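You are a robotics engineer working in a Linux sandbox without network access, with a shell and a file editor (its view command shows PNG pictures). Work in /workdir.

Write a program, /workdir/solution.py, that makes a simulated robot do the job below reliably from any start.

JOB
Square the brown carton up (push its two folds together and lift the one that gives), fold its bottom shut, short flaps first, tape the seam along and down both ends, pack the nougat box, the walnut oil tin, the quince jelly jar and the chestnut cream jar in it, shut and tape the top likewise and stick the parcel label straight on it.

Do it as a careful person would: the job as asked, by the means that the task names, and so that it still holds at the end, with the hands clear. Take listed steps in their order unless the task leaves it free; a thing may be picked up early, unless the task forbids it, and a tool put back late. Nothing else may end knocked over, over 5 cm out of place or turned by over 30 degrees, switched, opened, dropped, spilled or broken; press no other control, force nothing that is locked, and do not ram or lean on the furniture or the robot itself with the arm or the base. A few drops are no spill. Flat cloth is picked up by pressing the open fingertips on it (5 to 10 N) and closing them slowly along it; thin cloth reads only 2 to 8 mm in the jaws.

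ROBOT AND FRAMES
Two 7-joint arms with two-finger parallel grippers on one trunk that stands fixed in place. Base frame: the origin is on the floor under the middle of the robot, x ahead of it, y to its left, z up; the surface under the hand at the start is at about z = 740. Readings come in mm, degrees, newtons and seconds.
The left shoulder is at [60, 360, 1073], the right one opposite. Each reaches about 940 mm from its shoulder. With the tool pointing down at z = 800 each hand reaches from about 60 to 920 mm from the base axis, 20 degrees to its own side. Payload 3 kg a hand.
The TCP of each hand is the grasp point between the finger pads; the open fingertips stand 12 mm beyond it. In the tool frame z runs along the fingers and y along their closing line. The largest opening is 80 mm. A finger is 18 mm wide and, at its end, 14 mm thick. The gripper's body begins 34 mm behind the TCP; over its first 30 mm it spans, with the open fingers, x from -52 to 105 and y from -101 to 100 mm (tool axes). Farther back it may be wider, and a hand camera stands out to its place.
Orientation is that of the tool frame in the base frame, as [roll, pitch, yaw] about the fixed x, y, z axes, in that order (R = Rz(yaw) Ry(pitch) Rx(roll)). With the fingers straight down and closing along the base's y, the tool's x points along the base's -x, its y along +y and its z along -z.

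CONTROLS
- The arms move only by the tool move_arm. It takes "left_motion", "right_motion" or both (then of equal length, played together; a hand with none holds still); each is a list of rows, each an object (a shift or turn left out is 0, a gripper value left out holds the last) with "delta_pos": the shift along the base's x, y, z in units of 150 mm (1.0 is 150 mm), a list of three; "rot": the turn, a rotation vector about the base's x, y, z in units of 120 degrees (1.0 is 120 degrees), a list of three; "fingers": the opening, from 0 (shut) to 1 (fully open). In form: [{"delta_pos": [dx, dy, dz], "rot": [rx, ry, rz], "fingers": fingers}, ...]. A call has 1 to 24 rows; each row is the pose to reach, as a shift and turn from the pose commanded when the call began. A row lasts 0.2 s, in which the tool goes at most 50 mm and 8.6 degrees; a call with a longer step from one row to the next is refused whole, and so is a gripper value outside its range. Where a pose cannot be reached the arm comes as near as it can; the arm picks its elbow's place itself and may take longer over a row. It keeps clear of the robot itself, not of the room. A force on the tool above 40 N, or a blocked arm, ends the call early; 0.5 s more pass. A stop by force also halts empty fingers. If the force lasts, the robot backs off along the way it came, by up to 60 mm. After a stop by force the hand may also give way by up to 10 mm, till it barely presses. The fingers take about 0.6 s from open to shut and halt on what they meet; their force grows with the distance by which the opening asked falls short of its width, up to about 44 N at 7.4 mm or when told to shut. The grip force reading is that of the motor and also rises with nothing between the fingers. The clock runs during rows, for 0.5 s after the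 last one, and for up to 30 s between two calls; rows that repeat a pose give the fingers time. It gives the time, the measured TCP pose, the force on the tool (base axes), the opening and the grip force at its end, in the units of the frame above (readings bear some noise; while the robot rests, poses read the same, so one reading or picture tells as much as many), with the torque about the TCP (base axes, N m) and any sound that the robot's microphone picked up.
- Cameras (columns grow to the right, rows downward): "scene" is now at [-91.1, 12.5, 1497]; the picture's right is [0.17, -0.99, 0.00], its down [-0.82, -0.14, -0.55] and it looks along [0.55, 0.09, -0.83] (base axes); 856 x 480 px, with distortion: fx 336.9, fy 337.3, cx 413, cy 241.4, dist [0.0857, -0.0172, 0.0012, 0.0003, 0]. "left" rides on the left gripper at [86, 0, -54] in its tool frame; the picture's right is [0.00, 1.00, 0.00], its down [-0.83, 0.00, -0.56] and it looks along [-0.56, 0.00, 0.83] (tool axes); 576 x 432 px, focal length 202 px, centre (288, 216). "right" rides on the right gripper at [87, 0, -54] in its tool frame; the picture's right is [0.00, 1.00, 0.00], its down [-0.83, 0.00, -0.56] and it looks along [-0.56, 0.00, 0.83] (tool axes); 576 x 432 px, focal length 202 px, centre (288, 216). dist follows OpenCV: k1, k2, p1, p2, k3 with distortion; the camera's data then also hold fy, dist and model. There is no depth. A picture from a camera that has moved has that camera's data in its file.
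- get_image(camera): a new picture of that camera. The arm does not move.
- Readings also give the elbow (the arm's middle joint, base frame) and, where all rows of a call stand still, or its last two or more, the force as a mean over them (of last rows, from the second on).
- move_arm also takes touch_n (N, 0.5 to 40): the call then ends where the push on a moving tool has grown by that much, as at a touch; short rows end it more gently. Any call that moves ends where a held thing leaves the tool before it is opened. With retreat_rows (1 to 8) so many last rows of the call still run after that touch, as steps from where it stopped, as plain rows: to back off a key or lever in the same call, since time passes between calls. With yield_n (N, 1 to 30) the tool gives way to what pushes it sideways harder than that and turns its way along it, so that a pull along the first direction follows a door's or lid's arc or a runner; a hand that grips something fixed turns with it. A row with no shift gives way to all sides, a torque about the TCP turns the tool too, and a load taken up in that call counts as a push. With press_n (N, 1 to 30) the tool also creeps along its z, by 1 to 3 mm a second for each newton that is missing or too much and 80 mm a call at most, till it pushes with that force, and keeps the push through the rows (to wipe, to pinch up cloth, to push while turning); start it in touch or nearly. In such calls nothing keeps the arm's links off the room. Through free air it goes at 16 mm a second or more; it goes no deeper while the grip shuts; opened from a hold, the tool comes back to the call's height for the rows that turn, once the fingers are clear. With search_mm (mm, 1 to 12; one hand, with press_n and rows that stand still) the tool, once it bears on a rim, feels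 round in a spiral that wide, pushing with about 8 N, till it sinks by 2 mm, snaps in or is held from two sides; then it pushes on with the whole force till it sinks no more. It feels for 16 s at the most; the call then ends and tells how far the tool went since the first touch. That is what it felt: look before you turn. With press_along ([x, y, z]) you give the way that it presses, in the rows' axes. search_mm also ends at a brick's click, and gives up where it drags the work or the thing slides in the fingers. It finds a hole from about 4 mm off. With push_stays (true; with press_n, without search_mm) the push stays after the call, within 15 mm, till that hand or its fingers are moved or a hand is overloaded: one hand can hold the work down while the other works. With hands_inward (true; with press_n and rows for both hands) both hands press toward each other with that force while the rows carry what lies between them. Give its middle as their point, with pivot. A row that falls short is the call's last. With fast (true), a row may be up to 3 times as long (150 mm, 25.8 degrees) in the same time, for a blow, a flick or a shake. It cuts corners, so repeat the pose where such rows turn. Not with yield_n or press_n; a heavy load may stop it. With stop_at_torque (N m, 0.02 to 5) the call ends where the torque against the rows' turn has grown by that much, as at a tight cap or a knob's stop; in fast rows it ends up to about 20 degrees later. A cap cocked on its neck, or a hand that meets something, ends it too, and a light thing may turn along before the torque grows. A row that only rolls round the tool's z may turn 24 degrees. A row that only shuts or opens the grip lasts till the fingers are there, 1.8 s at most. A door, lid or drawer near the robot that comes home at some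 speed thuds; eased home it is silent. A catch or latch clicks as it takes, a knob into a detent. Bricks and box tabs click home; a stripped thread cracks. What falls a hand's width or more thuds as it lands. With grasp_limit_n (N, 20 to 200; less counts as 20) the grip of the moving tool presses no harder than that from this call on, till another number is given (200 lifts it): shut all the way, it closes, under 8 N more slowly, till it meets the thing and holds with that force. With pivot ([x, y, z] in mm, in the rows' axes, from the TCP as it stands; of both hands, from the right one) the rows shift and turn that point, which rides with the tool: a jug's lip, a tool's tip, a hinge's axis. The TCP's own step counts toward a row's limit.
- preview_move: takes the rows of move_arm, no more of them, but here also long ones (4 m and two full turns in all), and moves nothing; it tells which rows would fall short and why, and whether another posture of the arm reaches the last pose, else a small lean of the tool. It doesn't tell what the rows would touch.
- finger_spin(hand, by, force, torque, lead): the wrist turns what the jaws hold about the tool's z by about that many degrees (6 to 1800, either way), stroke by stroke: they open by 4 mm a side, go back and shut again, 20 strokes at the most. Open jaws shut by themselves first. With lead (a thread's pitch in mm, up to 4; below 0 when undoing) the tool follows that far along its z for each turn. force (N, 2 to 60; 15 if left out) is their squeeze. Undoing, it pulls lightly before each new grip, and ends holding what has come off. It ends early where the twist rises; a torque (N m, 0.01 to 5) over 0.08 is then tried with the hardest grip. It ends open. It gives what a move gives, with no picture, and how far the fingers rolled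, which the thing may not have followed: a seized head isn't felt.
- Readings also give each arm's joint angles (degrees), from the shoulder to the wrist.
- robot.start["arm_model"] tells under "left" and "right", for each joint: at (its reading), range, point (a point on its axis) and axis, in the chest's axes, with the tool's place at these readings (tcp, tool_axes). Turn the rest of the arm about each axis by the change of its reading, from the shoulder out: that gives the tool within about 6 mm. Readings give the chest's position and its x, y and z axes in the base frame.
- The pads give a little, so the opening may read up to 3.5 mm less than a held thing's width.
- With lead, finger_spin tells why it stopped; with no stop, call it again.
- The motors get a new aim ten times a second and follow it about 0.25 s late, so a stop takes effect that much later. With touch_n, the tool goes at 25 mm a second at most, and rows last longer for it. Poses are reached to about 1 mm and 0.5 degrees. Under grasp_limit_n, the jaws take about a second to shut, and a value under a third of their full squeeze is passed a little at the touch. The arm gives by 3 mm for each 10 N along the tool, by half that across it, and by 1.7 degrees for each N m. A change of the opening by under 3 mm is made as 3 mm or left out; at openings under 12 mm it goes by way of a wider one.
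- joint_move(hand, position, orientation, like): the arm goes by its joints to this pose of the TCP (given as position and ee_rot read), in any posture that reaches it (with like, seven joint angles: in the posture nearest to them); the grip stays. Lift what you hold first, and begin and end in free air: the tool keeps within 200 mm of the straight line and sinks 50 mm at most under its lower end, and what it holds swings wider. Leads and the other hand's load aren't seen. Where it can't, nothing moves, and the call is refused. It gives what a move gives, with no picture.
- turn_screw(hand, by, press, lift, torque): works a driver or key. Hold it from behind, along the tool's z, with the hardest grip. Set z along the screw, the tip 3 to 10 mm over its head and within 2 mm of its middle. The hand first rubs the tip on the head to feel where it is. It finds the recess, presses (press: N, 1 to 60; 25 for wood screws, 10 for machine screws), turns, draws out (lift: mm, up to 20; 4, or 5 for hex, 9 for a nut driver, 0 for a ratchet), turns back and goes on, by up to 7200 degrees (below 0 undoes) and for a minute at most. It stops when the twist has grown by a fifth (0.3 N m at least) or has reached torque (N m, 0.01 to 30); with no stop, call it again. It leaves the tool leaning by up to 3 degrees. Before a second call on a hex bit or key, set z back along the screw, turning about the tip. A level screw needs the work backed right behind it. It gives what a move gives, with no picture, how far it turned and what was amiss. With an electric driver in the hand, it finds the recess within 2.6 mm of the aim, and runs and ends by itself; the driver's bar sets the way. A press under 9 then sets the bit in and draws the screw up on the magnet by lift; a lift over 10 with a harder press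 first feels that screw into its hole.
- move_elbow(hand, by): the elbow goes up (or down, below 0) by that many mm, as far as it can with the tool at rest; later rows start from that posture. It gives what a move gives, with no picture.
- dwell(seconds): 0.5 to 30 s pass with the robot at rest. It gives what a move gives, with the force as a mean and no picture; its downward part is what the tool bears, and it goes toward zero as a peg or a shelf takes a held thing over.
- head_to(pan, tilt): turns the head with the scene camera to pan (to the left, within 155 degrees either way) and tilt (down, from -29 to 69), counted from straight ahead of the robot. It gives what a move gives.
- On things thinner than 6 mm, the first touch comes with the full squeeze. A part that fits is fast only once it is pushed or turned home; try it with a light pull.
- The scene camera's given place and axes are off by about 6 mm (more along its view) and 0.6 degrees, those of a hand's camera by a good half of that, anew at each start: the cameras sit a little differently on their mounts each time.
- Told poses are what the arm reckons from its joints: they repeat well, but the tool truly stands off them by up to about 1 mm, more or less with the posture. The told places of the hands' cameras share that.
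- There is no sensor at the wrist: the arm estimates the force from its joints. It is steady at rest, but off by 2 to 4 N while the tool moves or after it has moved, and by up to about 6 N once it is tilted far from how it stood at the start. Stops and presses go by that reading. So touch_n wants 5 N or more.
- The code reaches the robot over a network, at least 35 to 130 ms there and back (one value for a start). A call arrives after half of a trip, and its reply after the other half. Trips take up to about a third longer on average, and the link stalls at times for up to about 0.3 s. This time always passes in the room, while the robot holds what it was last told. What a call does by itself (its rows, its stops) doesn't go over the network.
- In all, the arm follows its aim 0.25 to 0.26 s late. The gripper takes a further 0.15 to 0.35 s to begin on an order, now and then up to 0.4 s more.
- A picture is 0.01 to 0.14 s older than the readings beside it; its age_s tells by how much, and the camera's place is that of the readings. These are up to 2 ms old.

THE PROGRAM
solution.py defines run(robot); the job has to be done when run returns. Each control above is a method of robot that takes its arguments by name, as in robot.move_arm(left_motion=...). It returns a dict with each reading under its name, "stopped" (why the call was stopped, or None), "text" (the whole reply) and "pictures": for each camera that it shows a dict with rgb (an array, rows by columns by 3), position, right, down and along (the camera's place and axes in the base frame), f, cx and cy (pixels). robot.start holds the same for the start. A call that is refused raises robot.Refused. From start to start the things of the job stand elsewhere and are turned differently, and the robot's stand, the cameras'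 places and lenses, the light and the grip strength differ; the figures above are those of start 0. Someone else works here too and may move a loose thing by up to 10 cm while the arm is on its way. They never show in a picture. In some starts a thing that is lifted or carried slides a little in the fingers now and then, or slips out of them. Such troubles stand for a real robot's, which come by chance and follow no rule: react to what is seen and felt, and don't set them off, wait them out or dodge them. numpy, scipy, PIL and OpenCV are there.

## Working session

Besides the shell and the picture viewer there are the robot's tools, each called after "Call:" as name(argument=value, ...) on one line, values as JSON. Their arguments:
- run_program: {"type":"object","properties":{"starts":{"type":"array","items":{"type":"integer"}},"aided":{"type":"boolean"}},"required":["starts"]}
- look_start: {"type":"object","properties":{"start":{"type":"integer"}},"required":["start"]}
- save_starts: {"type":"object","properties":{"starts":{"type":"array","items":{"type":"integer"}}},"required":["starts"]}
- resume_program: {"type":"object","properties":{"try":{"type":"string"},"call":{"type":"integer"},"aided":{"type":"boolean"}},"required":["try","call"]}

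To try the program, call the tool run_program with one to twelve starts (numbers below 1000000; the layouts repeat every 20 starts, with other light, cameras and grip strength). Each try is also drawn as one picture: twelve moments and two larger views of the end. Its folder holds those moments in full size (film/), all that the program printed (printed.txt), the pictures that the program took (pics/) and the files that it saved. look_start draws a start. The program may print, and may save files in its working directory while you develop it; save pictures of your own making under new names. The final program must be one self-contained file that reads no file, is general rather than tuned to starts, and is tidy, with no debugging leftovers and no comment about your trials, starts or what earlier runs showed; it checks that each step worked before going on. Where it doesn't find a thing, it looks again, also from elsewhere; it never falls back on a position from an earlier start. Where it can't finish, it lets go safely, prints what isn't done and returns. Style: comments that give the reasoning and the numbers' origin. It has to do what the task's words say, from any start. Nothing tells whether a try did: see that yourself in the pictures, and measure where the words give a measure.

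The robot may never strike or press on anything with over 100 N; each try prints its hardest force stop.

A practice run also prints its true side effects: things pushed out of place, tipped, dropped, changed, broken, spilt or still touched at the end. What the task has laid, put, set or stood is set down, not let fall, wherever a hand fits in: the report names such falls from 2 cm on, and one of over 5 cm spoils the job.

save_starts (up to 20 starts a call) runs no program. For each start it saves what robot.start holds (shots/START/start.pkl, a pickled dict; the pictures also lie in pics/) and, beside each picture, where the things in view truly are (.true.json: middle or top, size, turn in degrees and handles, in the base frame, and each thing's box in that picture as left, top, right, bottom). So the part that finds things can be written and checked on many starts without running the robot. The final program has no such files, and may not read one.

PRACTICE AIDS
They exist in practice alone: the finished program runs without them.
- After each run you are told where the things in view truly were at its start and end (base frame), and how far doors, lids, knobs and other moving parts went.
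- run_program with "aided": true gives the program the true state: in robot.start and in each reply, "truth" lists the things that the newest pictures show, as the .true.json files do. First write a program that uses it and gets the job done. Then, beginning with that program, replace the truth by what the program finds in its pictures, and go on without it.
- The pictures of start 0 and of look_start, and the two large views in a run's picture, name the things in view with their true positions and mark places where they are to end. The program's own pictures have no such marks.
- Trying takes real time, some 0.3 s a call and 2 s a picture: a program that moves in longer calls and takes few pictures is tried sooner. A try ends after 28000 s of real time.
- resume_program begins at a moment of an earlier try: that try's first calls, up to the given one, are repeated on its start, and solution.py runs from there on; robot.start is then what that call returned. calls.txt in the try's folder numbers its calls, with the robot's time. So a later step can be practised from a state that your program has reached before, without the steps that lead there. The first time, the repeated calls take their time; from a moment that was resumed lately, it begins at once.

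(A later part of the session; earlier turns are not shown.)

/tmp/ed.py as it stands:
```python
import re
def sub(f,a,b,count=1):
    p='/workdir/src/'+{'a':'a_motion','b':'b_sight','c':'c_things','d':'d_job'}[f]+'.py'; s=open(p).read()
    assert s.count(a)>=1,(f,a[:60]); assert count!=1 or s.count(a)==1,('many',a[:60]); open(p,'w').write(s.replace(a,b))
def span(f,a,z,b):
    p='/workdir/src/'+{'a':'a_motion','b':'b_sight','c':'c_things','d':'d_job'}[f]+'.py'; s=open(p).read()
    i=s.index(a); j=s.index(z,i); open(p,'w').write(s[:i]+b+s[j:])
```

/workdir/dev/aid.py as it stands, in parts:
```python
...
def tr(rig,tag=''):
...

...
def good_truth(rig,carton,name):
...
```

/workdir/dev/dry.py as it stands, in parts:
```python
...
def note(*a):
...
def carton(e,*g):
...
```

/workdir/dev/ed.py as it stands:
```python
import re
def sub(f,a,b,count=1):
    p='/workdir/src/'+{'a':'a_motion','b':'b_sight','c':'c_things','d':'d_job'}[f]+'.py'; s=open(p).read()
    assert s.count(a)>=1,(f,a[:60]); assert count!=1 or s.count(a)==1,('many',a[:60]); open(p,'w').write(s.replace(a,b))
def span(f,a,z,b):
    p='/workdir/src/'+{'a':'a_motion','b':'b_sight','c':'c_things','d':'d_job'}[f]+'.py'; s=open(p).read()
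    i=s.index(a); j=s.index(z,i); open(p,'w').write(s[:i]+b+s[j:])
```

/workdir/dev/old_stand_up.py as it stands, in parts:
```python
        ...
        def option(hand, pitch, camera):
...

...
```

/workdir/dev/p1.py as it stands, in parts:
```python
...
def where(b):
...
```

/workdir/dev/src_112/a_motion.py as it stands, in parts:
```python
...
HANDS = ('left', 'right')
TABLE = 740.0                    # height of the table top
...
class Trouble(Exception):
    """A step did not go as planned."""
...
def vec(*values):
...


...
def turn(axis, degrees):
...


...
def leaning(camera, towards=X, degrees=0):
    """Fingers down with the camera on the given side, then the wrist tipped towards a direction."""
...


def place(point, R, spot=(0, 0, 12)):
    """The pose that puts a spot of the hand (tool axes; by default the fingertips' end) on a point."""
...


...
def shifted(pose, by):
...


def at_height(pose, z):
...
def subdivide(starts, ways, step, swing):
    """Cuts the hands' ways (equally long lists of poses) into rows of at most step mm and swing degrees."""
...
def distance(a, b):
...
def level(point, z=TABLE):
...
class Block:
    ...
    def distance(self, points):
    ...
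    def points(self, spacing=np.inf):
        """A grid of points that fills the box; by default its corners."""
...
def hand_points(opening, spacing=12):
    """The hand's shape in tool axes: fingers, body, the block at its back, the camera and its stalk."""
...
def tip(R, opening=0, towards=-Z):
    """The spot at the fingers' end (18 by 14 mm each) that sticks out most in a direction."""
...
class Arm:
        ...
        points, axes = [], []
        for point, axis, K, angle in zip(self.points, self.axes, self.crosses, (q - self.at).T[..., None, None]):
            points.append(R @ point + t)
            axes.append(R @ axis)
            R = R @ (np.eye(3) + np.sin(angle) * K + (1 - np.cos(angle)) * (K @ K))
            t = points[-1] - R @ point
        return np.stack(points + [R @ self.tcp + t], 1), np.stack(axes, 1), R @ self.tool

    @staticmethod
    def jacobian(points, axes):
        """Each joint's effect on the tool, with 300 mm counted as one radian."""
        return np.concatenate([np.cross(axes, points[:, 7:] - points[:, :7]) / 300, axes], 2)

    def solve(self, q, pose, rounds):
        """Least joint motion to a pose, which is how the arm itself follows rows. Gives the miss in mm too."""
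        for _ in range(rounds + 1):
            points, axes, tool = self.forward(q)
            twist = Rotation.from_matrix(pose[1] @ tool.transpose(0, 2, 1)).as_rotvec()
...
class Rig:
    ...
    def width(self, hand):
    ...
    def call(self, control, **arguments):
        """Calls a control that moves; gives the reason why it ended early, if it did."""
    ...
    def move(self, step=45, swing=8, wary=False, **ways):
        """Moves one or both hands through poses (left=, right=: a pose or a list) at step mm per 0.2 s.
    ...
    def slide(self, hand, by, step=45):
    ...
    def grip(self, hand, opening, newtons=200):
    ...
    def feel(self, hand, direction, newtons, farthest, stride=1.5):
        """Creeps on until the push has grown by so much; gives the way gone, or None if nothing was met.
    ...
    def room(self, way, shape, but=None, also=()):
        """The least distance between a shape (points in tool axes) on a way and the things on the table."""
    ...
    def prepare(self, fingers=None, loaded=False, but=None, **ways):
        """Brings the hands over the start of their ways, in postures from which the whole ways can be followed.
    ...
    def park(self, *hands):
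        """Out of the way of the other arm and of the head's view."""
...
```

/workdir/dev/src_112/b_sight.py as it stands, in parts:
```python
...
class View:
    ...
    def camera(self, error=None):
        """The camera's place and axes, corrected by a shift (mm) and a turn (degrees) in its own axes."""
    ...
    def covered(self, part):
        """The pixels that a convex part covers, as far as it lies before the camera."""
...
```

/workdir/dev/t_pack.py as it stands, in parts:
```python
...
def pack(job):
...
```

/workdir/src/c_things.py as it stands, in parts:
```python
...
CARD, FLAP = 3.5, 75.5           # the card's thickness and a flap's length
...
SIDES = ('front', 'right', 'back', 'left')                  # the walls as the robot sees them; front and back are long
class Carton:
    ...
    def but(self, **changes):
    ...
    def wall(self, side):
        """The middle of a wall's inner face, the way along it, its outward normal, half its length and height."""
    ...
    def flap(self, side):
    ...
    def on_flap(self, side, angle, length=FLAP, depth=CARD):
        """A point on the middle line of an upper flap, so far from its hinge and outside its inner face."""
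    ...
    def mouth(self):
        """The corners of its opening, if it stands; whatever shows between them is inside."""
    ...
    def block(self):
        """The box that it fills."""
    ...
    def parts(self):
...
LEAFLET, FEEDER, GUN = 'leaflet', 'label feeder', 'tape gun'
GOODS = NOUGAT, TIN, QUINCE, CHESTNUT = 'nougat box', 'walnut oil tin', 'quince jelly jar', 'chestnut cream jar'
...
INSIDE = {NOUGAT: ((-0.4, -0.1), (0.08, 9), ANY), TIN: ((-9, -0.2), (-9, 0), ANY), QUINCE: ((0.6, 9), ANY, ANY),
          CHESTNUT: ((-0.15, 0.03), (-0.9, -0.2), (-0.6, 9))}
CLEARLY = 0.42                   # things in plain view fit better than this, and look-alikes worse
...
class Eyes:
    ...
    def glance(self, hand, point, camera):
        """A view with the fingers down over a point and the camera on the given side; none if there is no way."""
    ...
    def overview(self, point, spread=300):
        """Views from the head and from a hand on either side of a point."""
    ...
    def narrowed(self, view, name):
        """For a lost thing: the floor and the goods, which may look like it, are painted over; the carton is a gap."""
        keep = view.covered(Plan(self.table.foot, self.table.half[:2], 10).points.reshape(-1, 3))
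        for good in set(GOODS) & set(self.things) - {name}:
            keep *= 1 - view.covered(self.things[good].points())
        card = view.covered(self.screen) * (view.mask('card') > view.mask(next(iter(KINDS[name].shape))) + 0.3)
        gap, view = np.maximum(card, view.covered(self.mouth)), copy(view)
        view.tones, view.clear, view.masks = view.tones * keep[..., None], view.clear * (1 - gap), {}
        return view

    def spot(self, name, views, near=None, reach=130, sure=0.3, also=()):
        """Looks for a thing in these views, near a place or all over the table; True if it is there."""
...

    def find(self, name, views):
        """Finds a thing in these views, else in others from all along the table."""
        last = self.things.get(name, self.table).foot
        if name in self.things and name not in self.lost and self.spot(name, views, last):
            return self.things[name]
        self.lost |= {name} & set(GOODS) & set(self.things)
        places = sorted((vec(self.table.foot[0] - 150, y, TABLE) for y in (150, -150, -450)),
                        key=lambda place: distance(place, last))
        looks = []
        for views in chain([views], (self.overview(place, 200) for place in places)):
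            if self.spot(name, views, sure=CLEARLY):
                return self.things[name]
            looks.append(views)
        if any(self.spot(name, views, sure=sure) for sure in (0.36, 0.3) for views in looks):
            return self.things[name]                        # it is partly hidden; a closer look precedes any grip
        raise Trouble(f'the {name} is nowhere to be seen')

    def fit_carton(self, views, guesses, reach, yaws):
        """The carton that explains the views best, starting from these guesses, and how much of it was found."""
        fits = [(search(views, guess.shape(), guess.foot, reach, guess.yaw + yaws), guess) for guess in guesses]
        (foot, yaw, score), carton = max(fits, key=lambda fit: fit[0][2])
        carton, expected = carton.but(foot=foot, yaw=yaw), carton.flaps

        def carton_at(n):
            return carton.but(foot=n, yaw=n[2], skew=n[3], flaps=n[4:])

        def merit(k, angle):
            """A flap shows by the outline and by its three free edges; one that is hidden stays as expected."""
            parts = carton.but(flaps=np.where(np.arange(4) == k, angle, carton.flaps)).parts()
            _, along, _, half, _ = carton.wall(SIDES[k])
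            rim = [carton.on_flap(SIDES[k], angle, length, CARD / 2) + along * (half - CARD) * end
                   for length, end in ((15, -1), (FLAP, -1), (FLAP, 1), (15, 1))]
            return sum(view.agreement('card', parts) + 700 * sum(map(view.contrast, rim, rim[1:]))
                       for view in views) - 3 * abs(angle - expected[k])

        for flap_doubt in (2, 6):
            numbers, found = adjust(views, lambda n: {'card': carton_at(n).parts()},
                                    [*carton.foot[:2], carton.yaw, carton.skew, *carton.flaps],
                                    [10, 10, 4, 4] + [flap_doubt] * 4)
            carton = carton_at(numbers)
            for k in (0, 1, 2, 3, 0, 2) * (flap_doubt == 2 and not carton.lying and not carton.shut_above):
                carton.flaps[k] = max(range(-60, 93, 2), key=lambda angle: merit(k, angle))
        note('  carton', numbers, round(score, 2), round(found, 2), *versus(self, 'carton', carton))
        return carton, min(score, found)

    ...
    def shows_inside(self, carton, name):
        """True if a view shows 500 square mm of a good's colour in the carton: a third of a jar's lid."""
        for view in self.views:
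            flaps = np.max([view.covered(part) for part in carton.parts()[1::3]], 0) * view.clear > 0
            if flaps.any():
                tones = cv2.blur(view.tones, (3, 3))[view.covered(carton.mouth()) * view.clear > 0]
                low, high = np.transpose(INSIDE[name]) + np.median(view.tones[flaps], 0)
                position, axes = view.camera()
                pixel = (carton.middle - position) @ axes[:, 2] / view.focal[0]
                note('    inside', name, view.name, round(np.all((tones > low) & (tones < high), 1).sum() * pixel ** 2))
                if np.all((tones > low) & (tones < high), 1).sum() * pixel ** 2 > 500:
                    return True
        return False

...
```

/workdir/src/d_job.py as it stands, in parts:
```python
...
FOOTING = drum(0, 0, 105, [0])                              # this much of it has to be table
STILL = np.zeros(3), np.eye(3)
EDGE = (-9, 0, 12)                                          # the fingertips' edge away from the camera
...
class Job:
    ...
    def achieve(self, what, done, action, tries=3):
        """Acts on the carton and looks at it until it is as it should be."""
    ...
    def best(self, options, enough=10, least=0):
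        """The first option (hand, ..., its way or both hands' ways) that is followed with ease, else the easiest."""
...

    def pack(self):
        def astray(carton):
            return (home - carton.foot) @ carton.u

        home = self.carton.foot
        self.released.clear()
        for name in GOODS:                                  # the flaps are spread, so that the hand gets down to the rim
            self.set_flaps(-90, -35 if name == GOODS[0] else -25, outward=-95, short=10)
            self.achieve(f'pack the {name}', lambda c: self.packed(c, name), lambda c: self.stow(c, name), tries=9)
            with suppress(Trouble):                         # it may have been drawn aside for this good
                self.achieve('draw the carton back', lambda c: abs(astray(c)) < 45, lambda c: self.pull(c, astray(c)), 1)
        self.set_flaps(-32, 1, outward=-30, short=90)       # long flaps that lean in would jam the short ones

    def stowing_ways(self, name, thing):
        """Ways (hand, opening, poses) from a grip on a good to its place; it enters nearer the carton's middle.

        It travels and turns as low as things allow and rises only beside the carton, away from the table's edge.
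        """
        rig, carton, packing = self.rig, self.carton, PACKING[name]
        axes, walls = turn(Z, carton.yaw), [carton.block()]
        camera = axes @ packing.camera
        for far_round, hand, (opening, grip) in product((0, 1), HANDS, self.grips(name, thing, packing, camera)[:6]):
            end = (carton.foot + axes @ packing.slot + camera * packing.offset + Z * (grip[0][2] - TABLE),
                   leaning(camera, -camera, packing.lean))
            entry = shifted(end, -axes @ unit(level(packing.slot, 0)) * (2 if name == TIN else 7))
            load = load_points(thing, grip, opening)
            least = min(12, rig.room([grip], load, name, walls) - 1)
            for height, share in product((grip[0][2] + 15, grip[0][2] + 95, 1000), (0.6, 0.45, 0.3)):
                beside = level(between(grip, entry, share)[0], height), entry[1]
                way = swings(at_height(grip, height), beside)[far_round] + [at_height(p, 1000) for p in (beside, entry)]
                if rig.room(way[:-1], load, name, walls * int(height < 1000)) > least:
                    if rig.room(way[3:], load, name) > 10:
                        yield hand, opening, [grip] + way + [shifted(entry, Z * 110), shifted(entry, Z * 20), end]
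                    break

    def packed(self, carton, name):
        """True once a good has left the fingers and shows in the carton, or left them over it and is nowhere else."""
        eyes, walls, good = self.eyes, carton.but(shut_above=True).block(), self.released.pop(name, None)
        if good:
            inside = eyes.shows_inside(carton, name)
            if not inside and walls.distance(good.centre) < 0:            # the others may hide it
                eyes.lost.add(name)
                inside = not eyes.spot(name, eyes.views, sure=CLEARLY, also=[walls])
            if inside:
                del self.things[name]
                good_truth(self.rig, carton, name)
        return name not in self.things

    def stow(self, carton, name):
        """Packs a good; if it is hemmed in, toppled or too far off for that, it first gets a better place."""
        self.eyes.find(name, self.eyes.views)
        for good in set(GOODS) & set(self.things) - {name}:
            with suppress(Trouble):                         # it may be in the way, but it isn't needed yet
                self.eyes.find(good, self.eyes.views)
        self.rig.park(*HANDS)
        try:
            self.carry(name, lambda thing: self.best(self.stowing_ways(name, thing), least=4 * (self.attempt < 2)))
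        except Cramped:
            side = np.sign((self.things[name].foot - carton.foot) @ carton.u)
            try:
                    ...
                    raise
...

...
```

```bash
cd /workdir && cp -r src dev/src_114 && python3 - <<'E'
exec(open('/workdir/dev/ed.py').read())
span('d','''    @staticmethod
    def way_to_flap(''','''    def pack(self):''','''    def way_to_flap(self, carton, side, lean):
        """Open fingers come down round a short flap's edge, however it leans, set it upright and tilt it outward."""
        upright, edge = (carton.on_flap(side, angle, 66, CARD / 2) for angle in (0, carton.flap(side)))
        edge[2] = max(edge[2], upright[2] - 9)              # any lower, the hand would rest on the long flaps
        R, tilt = leaning(-carton.v, -carton.v, lean), turn(np.cross(Z, carton.wall(side)[2]), 15 + 4 * self.attempt)
        return [(edge + Z * 45, R), (edge, R), (upright, R), (upright - Z * 66 + tilt @ Z * 66, tilt @ R)]

    def ways_to_flap(self, carton, side):
        """Each hand's ways to a short flap, the nearer hand's first."""
        hands = sorted(HANDS, key=lambda hand: hand != side)
        return [(hand, self.way_to_flap(carton, side, lean)) for hand, lean in product(hands, (0, 20, -15))]

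    def take_flap(self, hand, way):
        rig = self.rig
        rig.grip(hand, 40)
        rig.move(**{hand: way[0]})
        rig.move(step=10, **{hand: way[1:3]})
        rig.grip(hand, 0)

    @contextmanager
    def holding(self, hand, way):
        """Holds the carton by a short flap that is tilted outward. Pressed down, the carton stays in place."""
        rig = self.rig
        self.take_flap(hand, way)
        down = Z * (rig.feel(hand, -Z, 13, 12, stride=2) or 12)
        rig.move(swing=3, **{hand: shifted(way[3], -down)})
        yield
        rig.move(step=2, swing=3, **{hand: [shifted(way[2], -down), way[2]]})
        rig.grip(hand, 30)

    def pull(self, carton, farthest, but=None):
        """Draws the open carton along its length by a short flap, as far as there is room."""
        rig, shape = self.rig, np.vstack([carton.but(shut_above=True).block().points(25), *carton.parts()])
        least = min(5, rig.room([STILL], shape, but) - 1)

        def options():
            for by in np.outer((1, 0.7, 0.4), carton.u * farthest):
                if (rig.room([STILL, shifted(STILL, by)], shape, but) > least
                        and self.eyes.table.distance(carton.foot + by + FOOTING * 0.7).max() < 0):
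                    for hand, way in self.ways_to_flap(carton, HANDS[int(farthest > 0)]):
                        yield hand, by, way[:3] + [shifted(way[2], by)]

        rig.park(*HANDS)
        hand, by, way = self.best(option for option in options() if rig.room(option[-1], hand_points(40)) > 3)
        note('  pull', by)
        self.expected = [carton.but(foot=carton.foot + by)]
        rig.prepare(**{hand: way})
        self.take_flap(hand, way)
        rig.move(step=8, **{hand: way[-1]})
        rig.grip(hand, 30)

    def raise_short_flaps(self):
        """A short flap that leans in would be caught by the hand or a good. Tilted outward, it comes back upright."""
        def bend(carton):
            rig, side = self.rig, max(HANDS, key=carton.flap)
            rig.park(*HANDS)
            hand, way = self.best(o for o in self.ways_to_flap(carton, side) if rig.room(o[1], hand_points(40)) > 3)
            self.expected = [carton.but(flaps=np.where(np.isin(SIDES, side), 0, carton.flaps))]
            rig.prepare(**{hand: way})
            with self.holding(hand, way):
                tr(rig, 'raised')
                rig.call('dwell', seconds=0.5)

        self.achieve('raise the short flaps', lambda c: max(map(c.flap, HANDS)) < 10 + 2 * self.attempt, bend, tries=4)

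    def set_long_flaps(self, low, high, outward):
        """Brings the long flaps between two angles. They spring back by 20 degrees, or by half of a wide bend."""
        def wrong(carton):
            return [side for side in ('back', 'front') if not low < carton.flap(side) < high]

        def plan(carton, sides, hand, lean):
            """The other hand's hold on a short flap, and this hand's ways along the long ones."""
            end, ways = carton.u * (1 if hand == 'right' else -1), []
            for side in sides:
                out, angle = carton.wall(side)[2], carton.flap(side)
                R = turn(carton.u, 12 * (side == 'back')) @ leaning(end, end, 15)         # away from the leaflet
                if angle > low:                             # the fingertips push on its inner face
                    way = [place(carton.on_flap(side, a, 64, 0) + end * 50 + Z * 2, R, tip(R, 0, out - Z))
                           for a in np.linspace(angle + 16, outward, 12)]
                else:                                       # the fingers' back pushes on its free edge
                    way = [place(carton.on_flap(side, a) + end * 50 - Z * 14, R, tip(R, 0, -out - Z))
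                           for a in np.linspace(angle, 8, 8)]
                    way.insert(0, shifted(way[0], out * 14))
                ways.append([at_height(way[0], 955)] + way)                      # just over the flaps
            holder = HANDS[hand == 'left']
            hold = self.way_to_flap(carton, holder, lean)   # its tilt keeps the wrists apart
            whole = [shifted(ways[0][0], end * 170)] * len(hold) + sum(ways, [])
            return hand, hold, ways, {hand: whole, holder: hold + hold[-1:] * (len(whole) - len(hold))}

        def bend(carton):
            rig, sides = self.rig, wrong(carton)
            rig.park(*HANDS)
            plans = [plan(carton, sides[:count], hand, lean) for count in range(len(sides), 0, -1)
                     for hand, lean in (('right', 20), ('left', 0), ('right', 0), ('left', -15))]
            hand, hold, ways, both = self.best((p for p in plans if rig.room(p[-1][p[0]], hand_points(0)) > 3), 9)
            holder, aside = HANDS[hand == 'left'], both[hand][0]
            flaps = np.where(np.isin(SIDES, sides[:len(ways)]), outward / 2 + 1, carton.flaps)
            self.expected = [carton.but(flaps=np.where(np.isin(SIDES, holder), 0, flaps))]
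            rig.prepare(fingers=0, **both)
            with self.holding(holder, hold):
                rig.move(**{hand: aside})
                for way in ways:
                    rig.move(**{hand: way[0]})
                    rig.move(step=15, **{hand: way[1]})
                    rig.move(step=8, **{hand: way[2:]})
                    tr(rig, 'bent')
                    rig.move(step=15, **{hand: way[-2::-1]})
                rig.move(**{hand: aside})

        self.achieve('bend the long flaps', lambda c: not wrong(c), bend, tries=5)

''')
span('d','''    def pack(self):''','''    def stowing_ways(''','''    def pack(self):
        def astray(carton):
            return (home - carton.foot) @ carton.u

        home = self.carton.foot
        self.released.clear()
        for name in GOODS:                                  # the flaps are spread, so that the hand gets to the rim
            self.raise_short_flaps()
            self.set_long_flaps(-90, -35 if name == GOODS[0] else -25, outward=-95)
            self.raise_short_flaps()
            self.achieve(f'pack the {name}', lambda c: self.packed(c, name), lambda c: self.stow(c, name), tries=9)
            with suppress(Trouble):                         # it may have been drawn or knocked aside
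                self.achieve('draw the carton back', lambda c: abs(astray(c)) < 45, lambda c: self.pull(c, astray(c)), 2)
        self.set_long_flaps(-32, 1, outward=-30)            # long flaps that lean in would jam the short ones

''')
span('d','''    def packed(self''','''    def stow(self''','''    def packed(self, carton, name):
        """True once a good has been set down in the carton, or has slipped and shows there.

        One that slipped over the carton may be hidden by the others; it is inside if it is nowhere else.
        """
        eyes, walls, good = self.eyes, carton.but(shut_above=True).block(), self.released.pop(name, None)
        if good:
            over = walls.distance(good.centre) < 0
            if (eyes.shows_inside(carton, name) or over and not eyes.spot(name, eyes.views, sure=CLEARLY, also=[walls])
                    if name in eyes.lost else over):
                del self.things[name]
                good_truth(self.rig, carton, name)
        return name not in self.things

''')
sub('c','''        """True if a view shows 500 square mm of a good's colour in the carton: a third of a jar's lid."""
        for view in self.views:
''','''        """True if a view shows 500 square mm of a good's colour in the carton: a third of a jar's lid."""
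        self.rig.park('left')                               # its floor only shows from straight above
        for view in self.views + self.glance('right', level(carton.foot + X * 86, 1020), -X):
''')
sub('c','''        gap, view = np.maximum(card, view.covered(self.mouth)), copy(view)
''','''        paper = view.covered(self.things[LEAFLET].points()) * (name == NOUGAT)    # which is as white as that box
        gap, view = np.max([card, view.covered(self.mouth), paper], 0), copy(view)
''')
E
grep -n "def points" -A12 src/a_motion.py; grep -n "^CLEAR" src/a_motion.py; cat dev/rs; cat dev/final
```

```text
144:    def points(self, spacing=np.inf):
145-        """A grid of points that fills the box; by default its corners."""
146-        steps = [np.linspace(-h, h, int(2 * h / spacing) + 2) for h in self.half]
147-        return np.stack(np.meshgrid(*steps, indexing='ij'), -1).reshape(-1, 3) @ self.axes.T + self.centre
148-
149-
150-def hand_points(opening, spacing=12):
151-    """The hand's shape in tool axes: fingers, body, the block at its back, the camera and its stalk."""
152-    parts = [((0, side * (opening / 2 + 7), -11), (18, 14, 46)) for side in (-1, 1)]
153-    parts += [((0, 0, -70), (40, 202, 72)), ((-36, 0, -63), (32, 60, 36)), ((88, 0, -63), (34, 44, 26)),
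154-              ((45, 0, -75), (50, 20, 20))]
155-    return np.vstack([Block(centre, size).points(spacing) for centre, size in parts])
156-
20:CLEAR = 1130.0                   # a hand travels at this height: over the open carton (995) and the leaflet (1005)
#!/usr/bin/env python3
# rs [TRYDIR STEP] [until=K] : builds the development solution.py, optionally resuming from a checkpoint
import sys,glob,pickle,base64,os
os.chdir('/workdir')
s=''.join(open(f).read() for f in sorted(glob.glob(os.environ.get('SRC','src')+'/[a-d]_*.py'))+['dev/aid.py'])
a=[x for x in sys.argv[1:] if '=' not in x]
for x in sys.argv[1:]:
    if '=' in x: s+='\n%s=%s\n'%(x.split("=")[0].upper(),x.split("=",1)[1])
if a:
    d=sorted(glob.glob('runs/%s*'%a[0]))[0]; raw=open(f'{d}/ck_{a[1]}.pkl','rb').read()
    s+='\nRESUME=%r\n'%base64.b64encode(raw); print(os.path.basename(d),'call',pickle.loads(raw)['n'])
open('solution.py','w').write(s); compile(s,'solution.py','exec')
#!/usr/bin/env python3
# builds the clean solution.py
import glob,re,os
os.chdir('/workdir')
s=''.join(open(f).read() for f in sorted(glob.glob('src/[a-e]_*.py')))
s=re.sub(r'(?m)^ *(note|tr|gun_truth|good_truth|label_truth|gun_note)\(.*\n','',s)
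open('solution.py','w').write(s); compile(s,'solution.py','exec')
print(len(s.split('\n')),'lines; long:',[i+1 for i,l in enumerate(s.split('\n')) if len(l)>120])
```

```bash
cd /workdir && python3 - <<'E'
exec(open('/workdir/dev/ed.py').read())
span('d','''    def packed(self''','''    def stow(self''','''    def packed(self, carton, name):
        """True once a good has been set down in the carton, or has slipped and fallen into it.

        In there, the others may hide it; then it counts as inside if it is nowhere else on the table.
        """
        eyes, good = self.eyes, self.released.pop(name, None)
        if good:
            inside = carton.but(shut_above=True).block().distance(good.centre) < 0
            if name in eyes.lost:
                inside = eyes.shows_inside(carton, name) or inside and not eyes.seek(name, eyes.views)
            if inside:
                del self.things[name]
                good_truth(self.rig, carton, name)
        return name not in self.things

''')
span('c','''    def find(self''','''    def fit_carton(''','''    def seek(self, name, views, lesser=()):
        """Searches the table in these views, then in others from all along it, and at last with lesser demands."""
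        last = self.things.get(name, self.table).foot
        places = sorted((vec(self.table.foot[0] - 150, y, TABLE) for y in (150, -150, -450)),
                        key=lambda place: distance(place, last))
        looks = []
        for views in chain([views], (self.overview(place, 200) for place in places)):
            if self.spot(name, views, sure=CLEARLY):
                return True
            looks.append(views)
        return any(self.spot(name, views, sure=sure) for sure in lesser for views in looks)

    def find(self, name, views):
        """Finds a thing near its last place, else anywhere. It may be partly hidden: a closer look precedes a grip."""
        if name not in self.things or name in self.lost or not self.spot(name, views, self.things[name].foot):
            self.lost |= {name} & set(GOODS) & set(self.things)
            if not self.seek(name, views, (0.36, 0.3)):
                raise Trouble(f'the {name} is nowhere to be seen')
        return self.things[name]

''')
sub('c',"level(carton.foot + X * 86, 1020)","level(carton.foot + X * 60, 1020)")
E
cat > dev/t_pack2.py <<'E'

_pack,_carry,_packed=Job.pack,Job.carry,Job.packed
TODO={}
def areas(job,c,tag):
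    e=job.eyes; job.rig.park('left'); vs=e.glance('right', level(c.foot + X * 60, 1020), -X)
    for view in vs:
        flaps = np.max([view.covered(part) for part in c.parts()[1::3]], 0) * view.clear > 0
        tones = cv2.blur(view.tones, (3, 3))[view.covered(c.mouth()) * view.clear > 0]; out=[]
        for n in GOODS:
            low, high = np.transpose(INSIDE[n]) + np.median(view.tones[flaps], 0); p,a=view.camera(); px=(c.middle-p)@a[:,2]/view.focal[0]
            out.append(round(np.all((tones > low) & (tones < high), 1).sum() * px ** 2))
        note('TOP',tag,out,'#%d'%job.rig.robot.n)
    if not vs: note('TOP',tag,'no view')
def pack(job):
    rig,c=job.rig,job.carton; rng=np.random.default_rng(int(abs(job.gun_home.foot[0]*1000)))
    if rng.random()<.4:
        side=rng.choice(['left','right']); to=rng.choice([50,65]); R=leaning(-c.v,c.v,20)
        arc=[place(c.on_flap(side,a,76)-3*c.wall(side)[2],R,EDGE) for a in np.linspace(c.flap(side),to,12)]
        rig.park('left'); rig.prepare(fingers=0,right=arc)
        rig.move(right=[at_height(arc[0],c.middle[2]+210),shifted(arc[0],Z*20)]); rig.move(right=shifted(arc[0],Z*6),step=5); rig.feel('right',-Z,5,13)
        rig.move(right=arc[1:],step=4); rig.slide('right',Z*80); job.carton=job.eyes.carton(c); tr(rig,'LEANED %s %d'%(side,to))
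    for n in list(rng.permutation(GOODS))[:2]: TODO[str(n)]=round(rng.uniform(.35,1),2)
    note('PLAN',TODO); areas(job,job.carton,'empty'); _pack(job)
    for n in GOODS: good_truth(rig,job.carton,n)
def packed(job,c,name):
    was=name in job.things; ok=_packed(job,c,name)
    if ok and was: areas(job,c,name)
    return ok
def carry(job,name,choose):
    rig=job.rig
    if name not in TODO or 'stow' not in choose.__qualname__: return _carry(job,name,choose)
    move=rig.move
    def mv(step=45,swing=8,wary=False,**ways):
        if step!=30 or name not in TODO: return move(step,swing,wary,**ways)
        (hand,way),=ways.items(); rows=subdivide(rig.aim,{hand:way},30,8)[hand]; k=max(1,int(TODO.pop(name)*len(rows)))
        move(30,**{hand:rows[:k]}); rig.grip(hand,min(80,rig.width(hand)+14)); rig.call('dwell',seconds=1)
        note('LET GO',name,(turn(Z,-job.carton.yaw)@(rig.aim[hand][0]-job.carton.foot)).round(),'#%d'%rig.robot.n); rig.grip(hand,0)
        if rows[k:]: move(30,**{hand:rows[k:]})
    rig.move=mv
    try: _carry(job,name,choose)
    finally: del rig.move
Job.pack,Job.carry,Job.packed=pack,carry,packed
E
grep -n "def subdivide" -A16 src/a_motion.py; dev/final; dev/dd 1 5 13 19 0 8 2>&1 | cut -c1-300
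```

```text
92:def subdivide(starts, ways, step, swing):
93-    """Cuts the hands' ways (equally long lists of poses) into rows of at most step mm and swing degrees."""
94-    rows, last = {hand: [] for hand in ways}, dict(starts)
95-    for poses in zip(*ways.values()):
96-        count = 1
97-        for hand, pose in zip(ways, poses):
98-            angle = np.degrees(Rotation.from_matrix(pose[1] @ last[hand][1].T).magnitude())
99-            count = max(count, np.linalg.norm(pose[0] - last[hand][0]) / step, angle / swing)
100-        count = int(np.ceil(count))
101-        for hand, pose in zip(ways, poses):
102-            rows[hand] += [between(last[hand], pose, k / count) for k in range(1, count + 1)]
103-            last[hand] = pose
104-    return rows
105-
106-
107-def heading(degrees):
108-    return vec(cosd(degrees), sind(degrees), 0)
2243 lines; long: [2066]
1 (104s): station [ 380 -260.]; aside walnut oil tin; aside chestnut cream jar; gun [ 350 -760.] -165; roll:best4=4; tape 1:11; tape at [ 380 -120.] -60; lay_ 3:10; stow:best0=0; aside nougat box; move_good:best0=0; slide [ 11 -142.]; tape 51:10; tape at [ 380 -100.] -60; gun [ 350 -750.] 170; lay_ 
13 (74s): station [ 500 -200.]; aside nougat box; aside quince jelly jar; gun [ 500 -700.] -165; tape 1:14; tape at [ 500 -170.] -60; lay_ 1:14; stow:best0=0; go_o 5:11; option [-25, 1]; gun [ 553 -542.] 19
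0 (84s): station [ 460 -280.]; gun [ 420 -750.] -165; tape 1:14; tape at [ 460 -170.] -60; lay_ 1:14; stow:best0=0; aside nougat box; go_o 5:11; option [-25, 1]; gun [ 402 -414.] 13
5 (110s): station [ 460 -370.]; aside walnut oil tin; gun [ 420 -870.] -165; tape 1:14; tape at [ 460 -190.] -60; lay_ 1:13; stow:best4=4; aside nougat box; move_good:best0=0; slide [ 60 -123.]; stow:best8=4; tape 1:13; lay_ 1:12; go_on:best4=3; go_o 3:9; option [0, -1]; gun [ 429 -592.] 26 | HITS {
19 (94s): station [ 610 -230.]; aside walnut oil tin; aside quince jelly jar; aside chestnut cream jar; gun [ 650 -730.] -165; tape 1:11; tape at [ 610 -170.] -60; lay_ 1:11; stow:best0=0; aside nougat box; move_good:best0=0; slide [ -18 -142.]; stow:best12=0; stow:best24=2; stow:best24=0; tape 1:12
8 (81s): station [ 500 -260.]; aside walnut oil tin; aside quince jelly jar; gun [ 460 -760.] -165; tape 1:14; tape at [ 500 -170.] -60; lay_ 1:14; stow:best0=0; aside nougat box; go_o 5:11; option [-25, 1]; gun [ 551 -581.] 8
```

```bash
cd /workdir && python3 - <<'E'
exec(open('/workdir/dev/ed.py').read())
sub('d','''            with suppress(Trouble):                         # it may have been drawn or knocked aside
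                self.achieve('draw the carton back', lambda c: abs(astray(c)) < 45, lambda c: self.pull(c, astray(c)), 2)
''','''            with suppress(Trouble):                         # it may have been drawn or knocked aside
                self.achieve('draw the carton back', lambda c: abs(off(c)) < 45, lambda c: self.pull(c, off(c)), tries=2)
'''.replace(', tries=2)',', 2)'))
sub('d','''        def astray(carton):
            return (home''','''        def off(carton):
            return (home''')
E
cat /tmp/d1 /tmp/d2 | grep -o -E "HITS \{.*|Not done.*|TROUBLE.*|Traceback.*" | cut -c1-200; dev/final; python3 dev/drybeside.py 3 8 2>&1 | cut -c1-200 ; dev/rs until=7 && cat dev/t_pack2.py >> solution.py && python3 -c "compile(open('/workdir/solution.py').read(),'s','exec')"
```

```text
HITS {'slide_away/labe': -2, 'slide_away/noug': -7}
HITS {}
HITS {}
HITS {'slide_away/noug': -7}
HITS {'slide_away/noug': -7}
HITS {}
2243 lines; long: []
Traceback (most recent call last):
  File "/workdir/dev/drybeside.py", line 6, in <module>
    r=Counted(d); r.first=d.start; job=Job(r); S['job']=job; job.survey(); job.choose_station()
      ^^^^^^^
NameError: name 'Counted' is not defined
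```

```bash
cd /workdir && dev/rs && (OMP_NUM_THREADS=1 python3 dev/drybeside.py 3 6 > /tmp/b1 2>&1 & OMP_NUM_THREADS=1 python3 dev/drybeside.py 4 6 > /tmp/b2 2>&1; wait); cat /tmp/b1 /tmp/b2 | cut -c1-210 ; dev/rs until=7 && cat dev/t_pack2.py >> solution.py && python3 -c "compile(open('/workdir/solution.py').read(),'s','exec')"
```

```text
ok L16 nougat st0 gap 18 at [-176.   21.] yaw -48 (13s): aside nougat box; slide [-27.  86.] {'slide_away/noug': -7}
ok L6 walnut st0 gap 8 at [-147.    4.] yaw 71 (9s): aside walnut oil tin 
ok L13 quince st1 gap 20 at [-120.  123.] yaw 21 (23s): aside quince jelly jar 
ok L2 walnut st0 gap 19 at [-161.   -7.] yaw -171 (8s): aside walnut oil tin 
ok L9 nougat st0 gap 19 at [-146. -106.] yaw 145 (9s): aside nougat box; slide [ 39. 139.] {'slide_away/noug': -7}
ok L10 chestn st1 gap 25 at [-178.   41.] yaw 154 (19s): aside chestnut cream jar 
ok L14 chestn st0 gap 11 at [-153.  -18.] yaw -165 (10s): aside chestnut cream jar 
ok L19 chestn st0 gap 39 at [-186.   43.] yaw -49 (12s):  
ok L10 walnut st0 gap 40 at [-155.  119.] yaw 41 (11s): aside walnut oil tin 
ok L4 nougat st0 gap 4 at [-139.  112.] yaw 88 (24s): aside nougat box 
ok L9 quince st1 gap 17 at [-168.   70.] yaw -19 (20s): aside quince jelly jar 
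ok L13 walnut st0 gap 42 at [-182.  -31.] yaw 178 (10s): aside walnut oil tin 
```

Call:
run_program(starts=[1,3,5,6,7,9,10,12,13,15,18,19], aided=true)

```text
start 1: the program ran to its end; ended at 1908 s after 1038 calls; force stops 1, the hardest at 43 N; side effects: pc nougat was dropped, not set down; nougat box was let fall 14 cm into its place; picture: runs/115_start1/film.png
truly, at the start (base frame, mm): brown carton middle [409.0, -202.0, 742.0], turned -98.0 degrees; nougat box middle [369.0, 122.0, 757.0], turned 90.0 degrees; brown carton inside top [365.0, -196.0, 818.0], turned -98.0 degrees; walnut oil tin middle [412.0, -15.0, 773.0], turned 83.0 degrees; quince jelly jar middle [268.0, 227.0, 771.0], turned 79.0 degrees; chestnut cream jar middle [279.0, 25.0, 771.0], turned -78.0 degrees; parcel label middle [446.0, 129.0, 815.0], turned -78.0 degrees; leaflet middle [663.0, -262.0, 873.0], turned -104.0 degrees; label feeder middle [484.0, 137.0, 777.0], turned -78.0 degrees; brown carton back top flap middle [477.0, -363.0, 751.0], turned to 0.0 degrees (shut 90.0, open 0.0); brown carton front top flap middle [497.0, -215.0, 742.0], turned to 0.0 degrees (shut 90.0, open 0.0); brown carton back wall middle [389.0, -351.0, 751.0], turned to 178.0 degrees (shut 90.0, open 0.0); brown carton left top flap middle [498.0, -179.0, 748.0], turned to 0.0 degrees (shut 90.0, open 0.0); brown carton left wall middle [414.0, -168.0, 748.0], turned to 2.0 degrees (shut 90.0, open 0.0); red tape gun middle [401.0, -617.0, 769.0], turned 13.0 degrees; brown carton back bottom flap middle [301.0, -338.0, 751.0], turned to 0.0 degrees (shut 90.0, open 0.0)
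truly, at the end (base frame, mm): brown carton middle [300.0, -284.0, 792.0], turned 89.0 degrees; walnut oil tin middle [416.0, -290.0, 796.0], turned -1.0 degrees; quince jelly jar middle [383.0, -231.0, 778.0], turned 78.0 degrees; chestnut cream jar middle [379.0, -344.0, 778.0], turned -80.0 degrees; parcel label middle [446.0, 129.0, 815.0], turned -78.0 degrees; brown carton right top flap middle [379.0, -212.0, 842.0], turned to 86.5 degrees (shut 90.0, open 0.0); brown carton left top flap middle [375.0, -359.0, 841.0], turned to 86.8 degrees (shut 90.0, open 0.0); brown carton right wall middle [379.0, -174.0, 792.0], turned to 89.7 degrees (shut 90.0, open 0.0); label feeder middle [484.0, 137.0, 777.0], turned -78.0 degrees; brown carton left wall middle [374.0, -397.0, 792.0], turned to 89.7 degrees (shut 90.0, open 0.0); brown carton back top flap middle [429.0, -286.0, 872.0], turned to 40.5 degrees (shut 90.0, open 0.0); brown carton front top flap middle [328.0, -285.0, 869.0], turned to 46.8 degrees (shut 90.0, open 0.0); red tape gun middle [348.0, -756.0, 769.0], turned -168.0 degrees; brown carton right bottom flap middle [379.0, -212.0, 745.0], turned to 89.7 degrees (shut 90.0, open 0.0)
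truly, parts that move: brown carton back top flap turns from 90 (shut) to 0 (open) degrees: 0 at the start, -97.4 to 88.5 on the way, 40.5 at the end; brown carton front top flap turns from 90 (shut) to 0 (open) degrees: 0 at the start, -92.8 to 88 on the way, 46.8 at the end; brown carton back wall turns from 90 (shut) to 0 (open) degrees: 178 at the start, 47.6 to 178 on the way, 90.3 at the end; brown carton left top flap turns from 90 (shut) to 0 (open) degrees: 0 at the start, -21.1 to 109.9 on the way, 86.8 at the end; brown carton left wall turns from 90 (shut) to 0 (open) degrees: 2 at the start, 2 to 132.4 on the way, 89.7 at the end; brown carton back bottom flap turns from 90 (shut) to 0 (open) degrees: 0 at the start, -3.7 to 90.1 on the way, 90 at the end; brown carton right wall turns from 90 (shut) to 0 (open) degrees: 2 at the start, 2 to 132.4 on the way, 89.7 at the end; brown carton front bottom flap turns from 90 (shut) to 0 (open) degrees: 0 at the start, -1.1 to 90.2 on the way, 90 at the end
While trying to raise the short flaps: stopped in row 5 (right hand): the force on the tool passed its limit at 43 N (the readings are from after the stop); the commanded pose is now the measured one
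While trying to bend the long flaps: left hand out of reach, approached as far as the arm can: row 4 (row 4: the arm would meet the other arm; short by 5.0 mm and 0.0 degrees)
While trying to pack the nougat box: the nougat box has slipped from the fingers
While trying to pack the chestnut cream jar: the chestnut cream jar has slipped from the fingers

start 3: the program ran to its end; ended at 1620 s after 830 calls; force stops 0; side effects: pc quince was dropped, not set down; pc chestnut was dropped, not set down; quince jelly jar was let fall 19 cm into its place; chestnut cream jar was let fall 14 cm into its place; picture: runs/115_start3/film.png
truly, at the start (base frame, mm): brown carton middle [559.0, -110.0, 742.0], turned -111.0 degrees; nougat box middle [510.0, 194.0, 757.0], turned 128.0 degrees; brown carton inside top [518.0, -94.0, 818.0], turned -111.0 degrees; walnut oil tin middle [547.0, 72.0, 773.0], turned -87.0 degrees; quince jelly jar middle [422.0, 58.0, 771.0], turned -117.0 degrees; chestnut cream jar middle [396.0, 141.0, 771.0], turned -4.0 degrees; parcel label middle [637.0, 147.0, 815.0], turned -115.0 degrees; label feeder middle [672.0, 131.0, 777.0], turned -115.0 degrees; brown carton back wall middle [504.0, -250.0, 751.0], turned to 178.0 degrees (shut 90.0, open 0.0); brown carton back top flap middle [587.0, -282.0, 751.0], turned to 0.0 degrees (shut 90.0, open 0.0); brown carton back bottom flap middle [422.0, -217.0, 751.0], turned to 0.0 degrees (shut 90.0, open 0.0); brown carton front top flap middle [642.0, -143.0, 742.0], turned to 0.0 degrees (shut 90.0, open 0.0); brown carton left wall middle [572.0, -77.0, 748.0], turned to 2.0 degrees (shut 90.0, open 0.0); brown carton left top flap middle [651.0, -108.0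, 748.0], turned to 0.0 degrees (shut 90.0, open 0.0); brown carton front bottom flap middle [477.0, -78.0, 742.0], turned to 0.0 degrees (shut 90.0, open 0.0); brown carton left bottom flap middle [493.0, -46.0, 748.0], turned to 0.0 degrees (shut 90.0, open 0.0)
truly, at the end (base frame, mm): brown carton middle [423.0, -276.0, 792.0], turned 89.0 degrees; walnut oil tin middle [547.0, -282.0, 777.0], turned -180.0 degrees; chestnut cream jar middle [518.0, -237.0, 773.0], turned 90.0 degrees; parcel label middle [637.0, 147.0, 815.0], turned -115.0 degrees; brown carton left top flap middle [498.0, -351.0, 841.0], turned to 86.8 degrees (shut 90.0, open 0.0); brown carton right top flap middle [501.0, -203.0, 842.0], turned to 86.4 degrees (shut 90.0, open 0.0); brown carton left wall middle [497.0, -389.0, 792.0], turned to 89.8 degrees (shut 90.0, open 0.0); brown carton right wall middle [502.0, -165.0, 792.0], turned to 89.8 degrees (shut 90.0, open 0.0); brown carton front top flap middle [450.0, -276.0, 869.0], turned to 46.4 degrees (shut 90.0, open 0.0); brown carton back top flap middle [551.0, -278.0, 871.0], turned to 42.4 degrees (shut 90.0, open 0.0); red tape gun middle [505.0, -775.0, 769.0], turned -169.0 degrees; label feeder middle [672.0, 131.0, 777.0], turned -115.0 degrees; brown carton left bottom flap middle [498.0, -351.0, 745.0], turned to 89.7 degrees (shut 90.0, open 0.0)
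truly, parts that move: brown carton back wall turns from 90 (shut) to 0 (open) degrees: 178 at the start, 48 to 178 on the way, 90.2 at the end; brown carton back top flap turns from 90 (shut) to 0 (open) degrees: 0 at the start, -94.9 to 88.9 on the way, 42.4 at the end; brown carton back bottom flap turns from 90 (shut) to 0 (open) degrees: 0 at the start, -0.5 to 90 on the way, 90 at the end; brown carton front top flap turns from 90 (shut) to 0 (open) degrees: 0 at the start, -93.3 to 87.5 on the way, 46.4 at the end; brown carton left wall turns from 90 (shut) to 0 (open) degrees: 2 at the start, 2 to 132 on the way, 89.8 at the end; brown carton left top flap turns from 90 (shut) to 0 (open) degrees: 0 at the start, -15.7 to 110.2 on the way, 86.8 at the end; brown carton front bottom flap turns from 90 (shut) to 0 (open) degrees: 0 at the start, -1.3 to 90 on the way, 90 at the end; brown carton left bottom flap turns from 90 (shut) to 0 (open) degrees: 0 at the start, -0.1 to 109.4 on the way, 89.7 at the end
While trying to pack the quince jelly jar: the quince jelly jar has slipped from the fingers
While trying to pack the chestnut cream jar: the chestnut cream jar has slipped from the fingers

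start 5: the program ran to its end; ended at 1975 s after 1036 calls; force stops 2, the hardest at 48 N; side effects: pc nougat was dropped, not set down; nougat box was let fall 22 cm into its place; picture: runs/115_start5/film.png
truly, at the start (base frame, mm): brown carton middle [389.0, -236.0, 742.0], turned -78.0 degrees; nougat box middle [380.0, 33.0, 757.0], turned 178.0 degrees; brown carton inside top [345.0, -246.0, 818.0], turned -78.0 degrees; walnut oil tin middle [429.0, -63.0, 773.0], turned 1.0 degrees; quince jelly jar middle [284.0, 11.0, 771.0], turned -72.0 degrees; chestnut cream jar middle [342.0, 148.0, 771.0], turned 40.0 degrees; parcel label middle [542.0, 18.0, 815.0], turned -68.0 degrees; brown carton back wall middle [420.0, -383.0, 751.0], turned to 178.0 degrees (shut 90.0, open 0.0); brown carton back top flap middle [506.0, -365.0, 751.0], turned to 0.0 degrees (shut 90.0, open 0.0); label feeder middle [577.0, 32.0, 777.0], turned -68.0 degrees; brown carton back bottom flap middle [333.0, -401.0, 751.0], turned to 0.0 degrees (shut 90.0, open 0.0); brown carton front top flap middle [475.0, -218.0, 742.0], turned to 0.0 degrees (shut 90.0, open 0.0); leaflet middle [717.0, -340.0, 873.0], turned -93.0 degrees; brown carton left wall middle [381.0, -202.0, 748.0], turned to 2.0 degrees (shut 90.0, open 0.0); brown carton left top flap middle [464.0, -184.0, 748.0], turned to 0.0 degrees (shut 90.0, open 0.0); brown carton front bottom flap middle [302.0, -255.0, 742.0], turned to 0.0 degrees (shut 90.0, open 0.0)
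truly, at the end (base frame, mm): brown carton middle [379.0, -376.0, 792.0], turned 91.0 degrees; walnut oil tin middle [506.0, -369.0, 806.0], turned -89.0 degrees; quince jelly jar middle [460.0, -318.0, 778.0], turned -40.0 degrees; chestnut cream jar middle [459.0, -428.0, 778.0], turned -18.0 degrees; parcel label middle [542.0, 18.0, 815.0], turned -68.0 degrees; brown carton left top flap middle [457.0, -448.0, 841.0], turned to 86.8 degrees (shut 90.0, open 0.0); brown carton right top flap middle [454.0, -300.0, 841.0], turned to 86.6 degrees (shut 90.0, open 0.0); brown carton left wall middle [458.0, -486.0, 792.0], turned to 89.8 degrees (shut 90.0, open 0.0); brown carton front top flap middle [407.0, -375.0, 869.0], turned to 47.3 degrees (shut 90.0, open 0.0); brown carton right wall middle [453.0, -262.0, 792.0], turned to 89.8 degrees (shut 90.0, open 0.0); brown carton back top flap middle [508.0, -373.0, 873.0], turned to 39.0 degrees (shut 90.0, open 0.0); label feeder middle [577.0, 32.0, 777.0], turned -68.0 degrees; red tape gun middle [426.0, -866.0, 769.0], turned -168.0 degrees; brown carton left bottom flap middle [457.0, -448.0, 745.0], turned to 89.7 degrees (shut 90.0, open 0.0)
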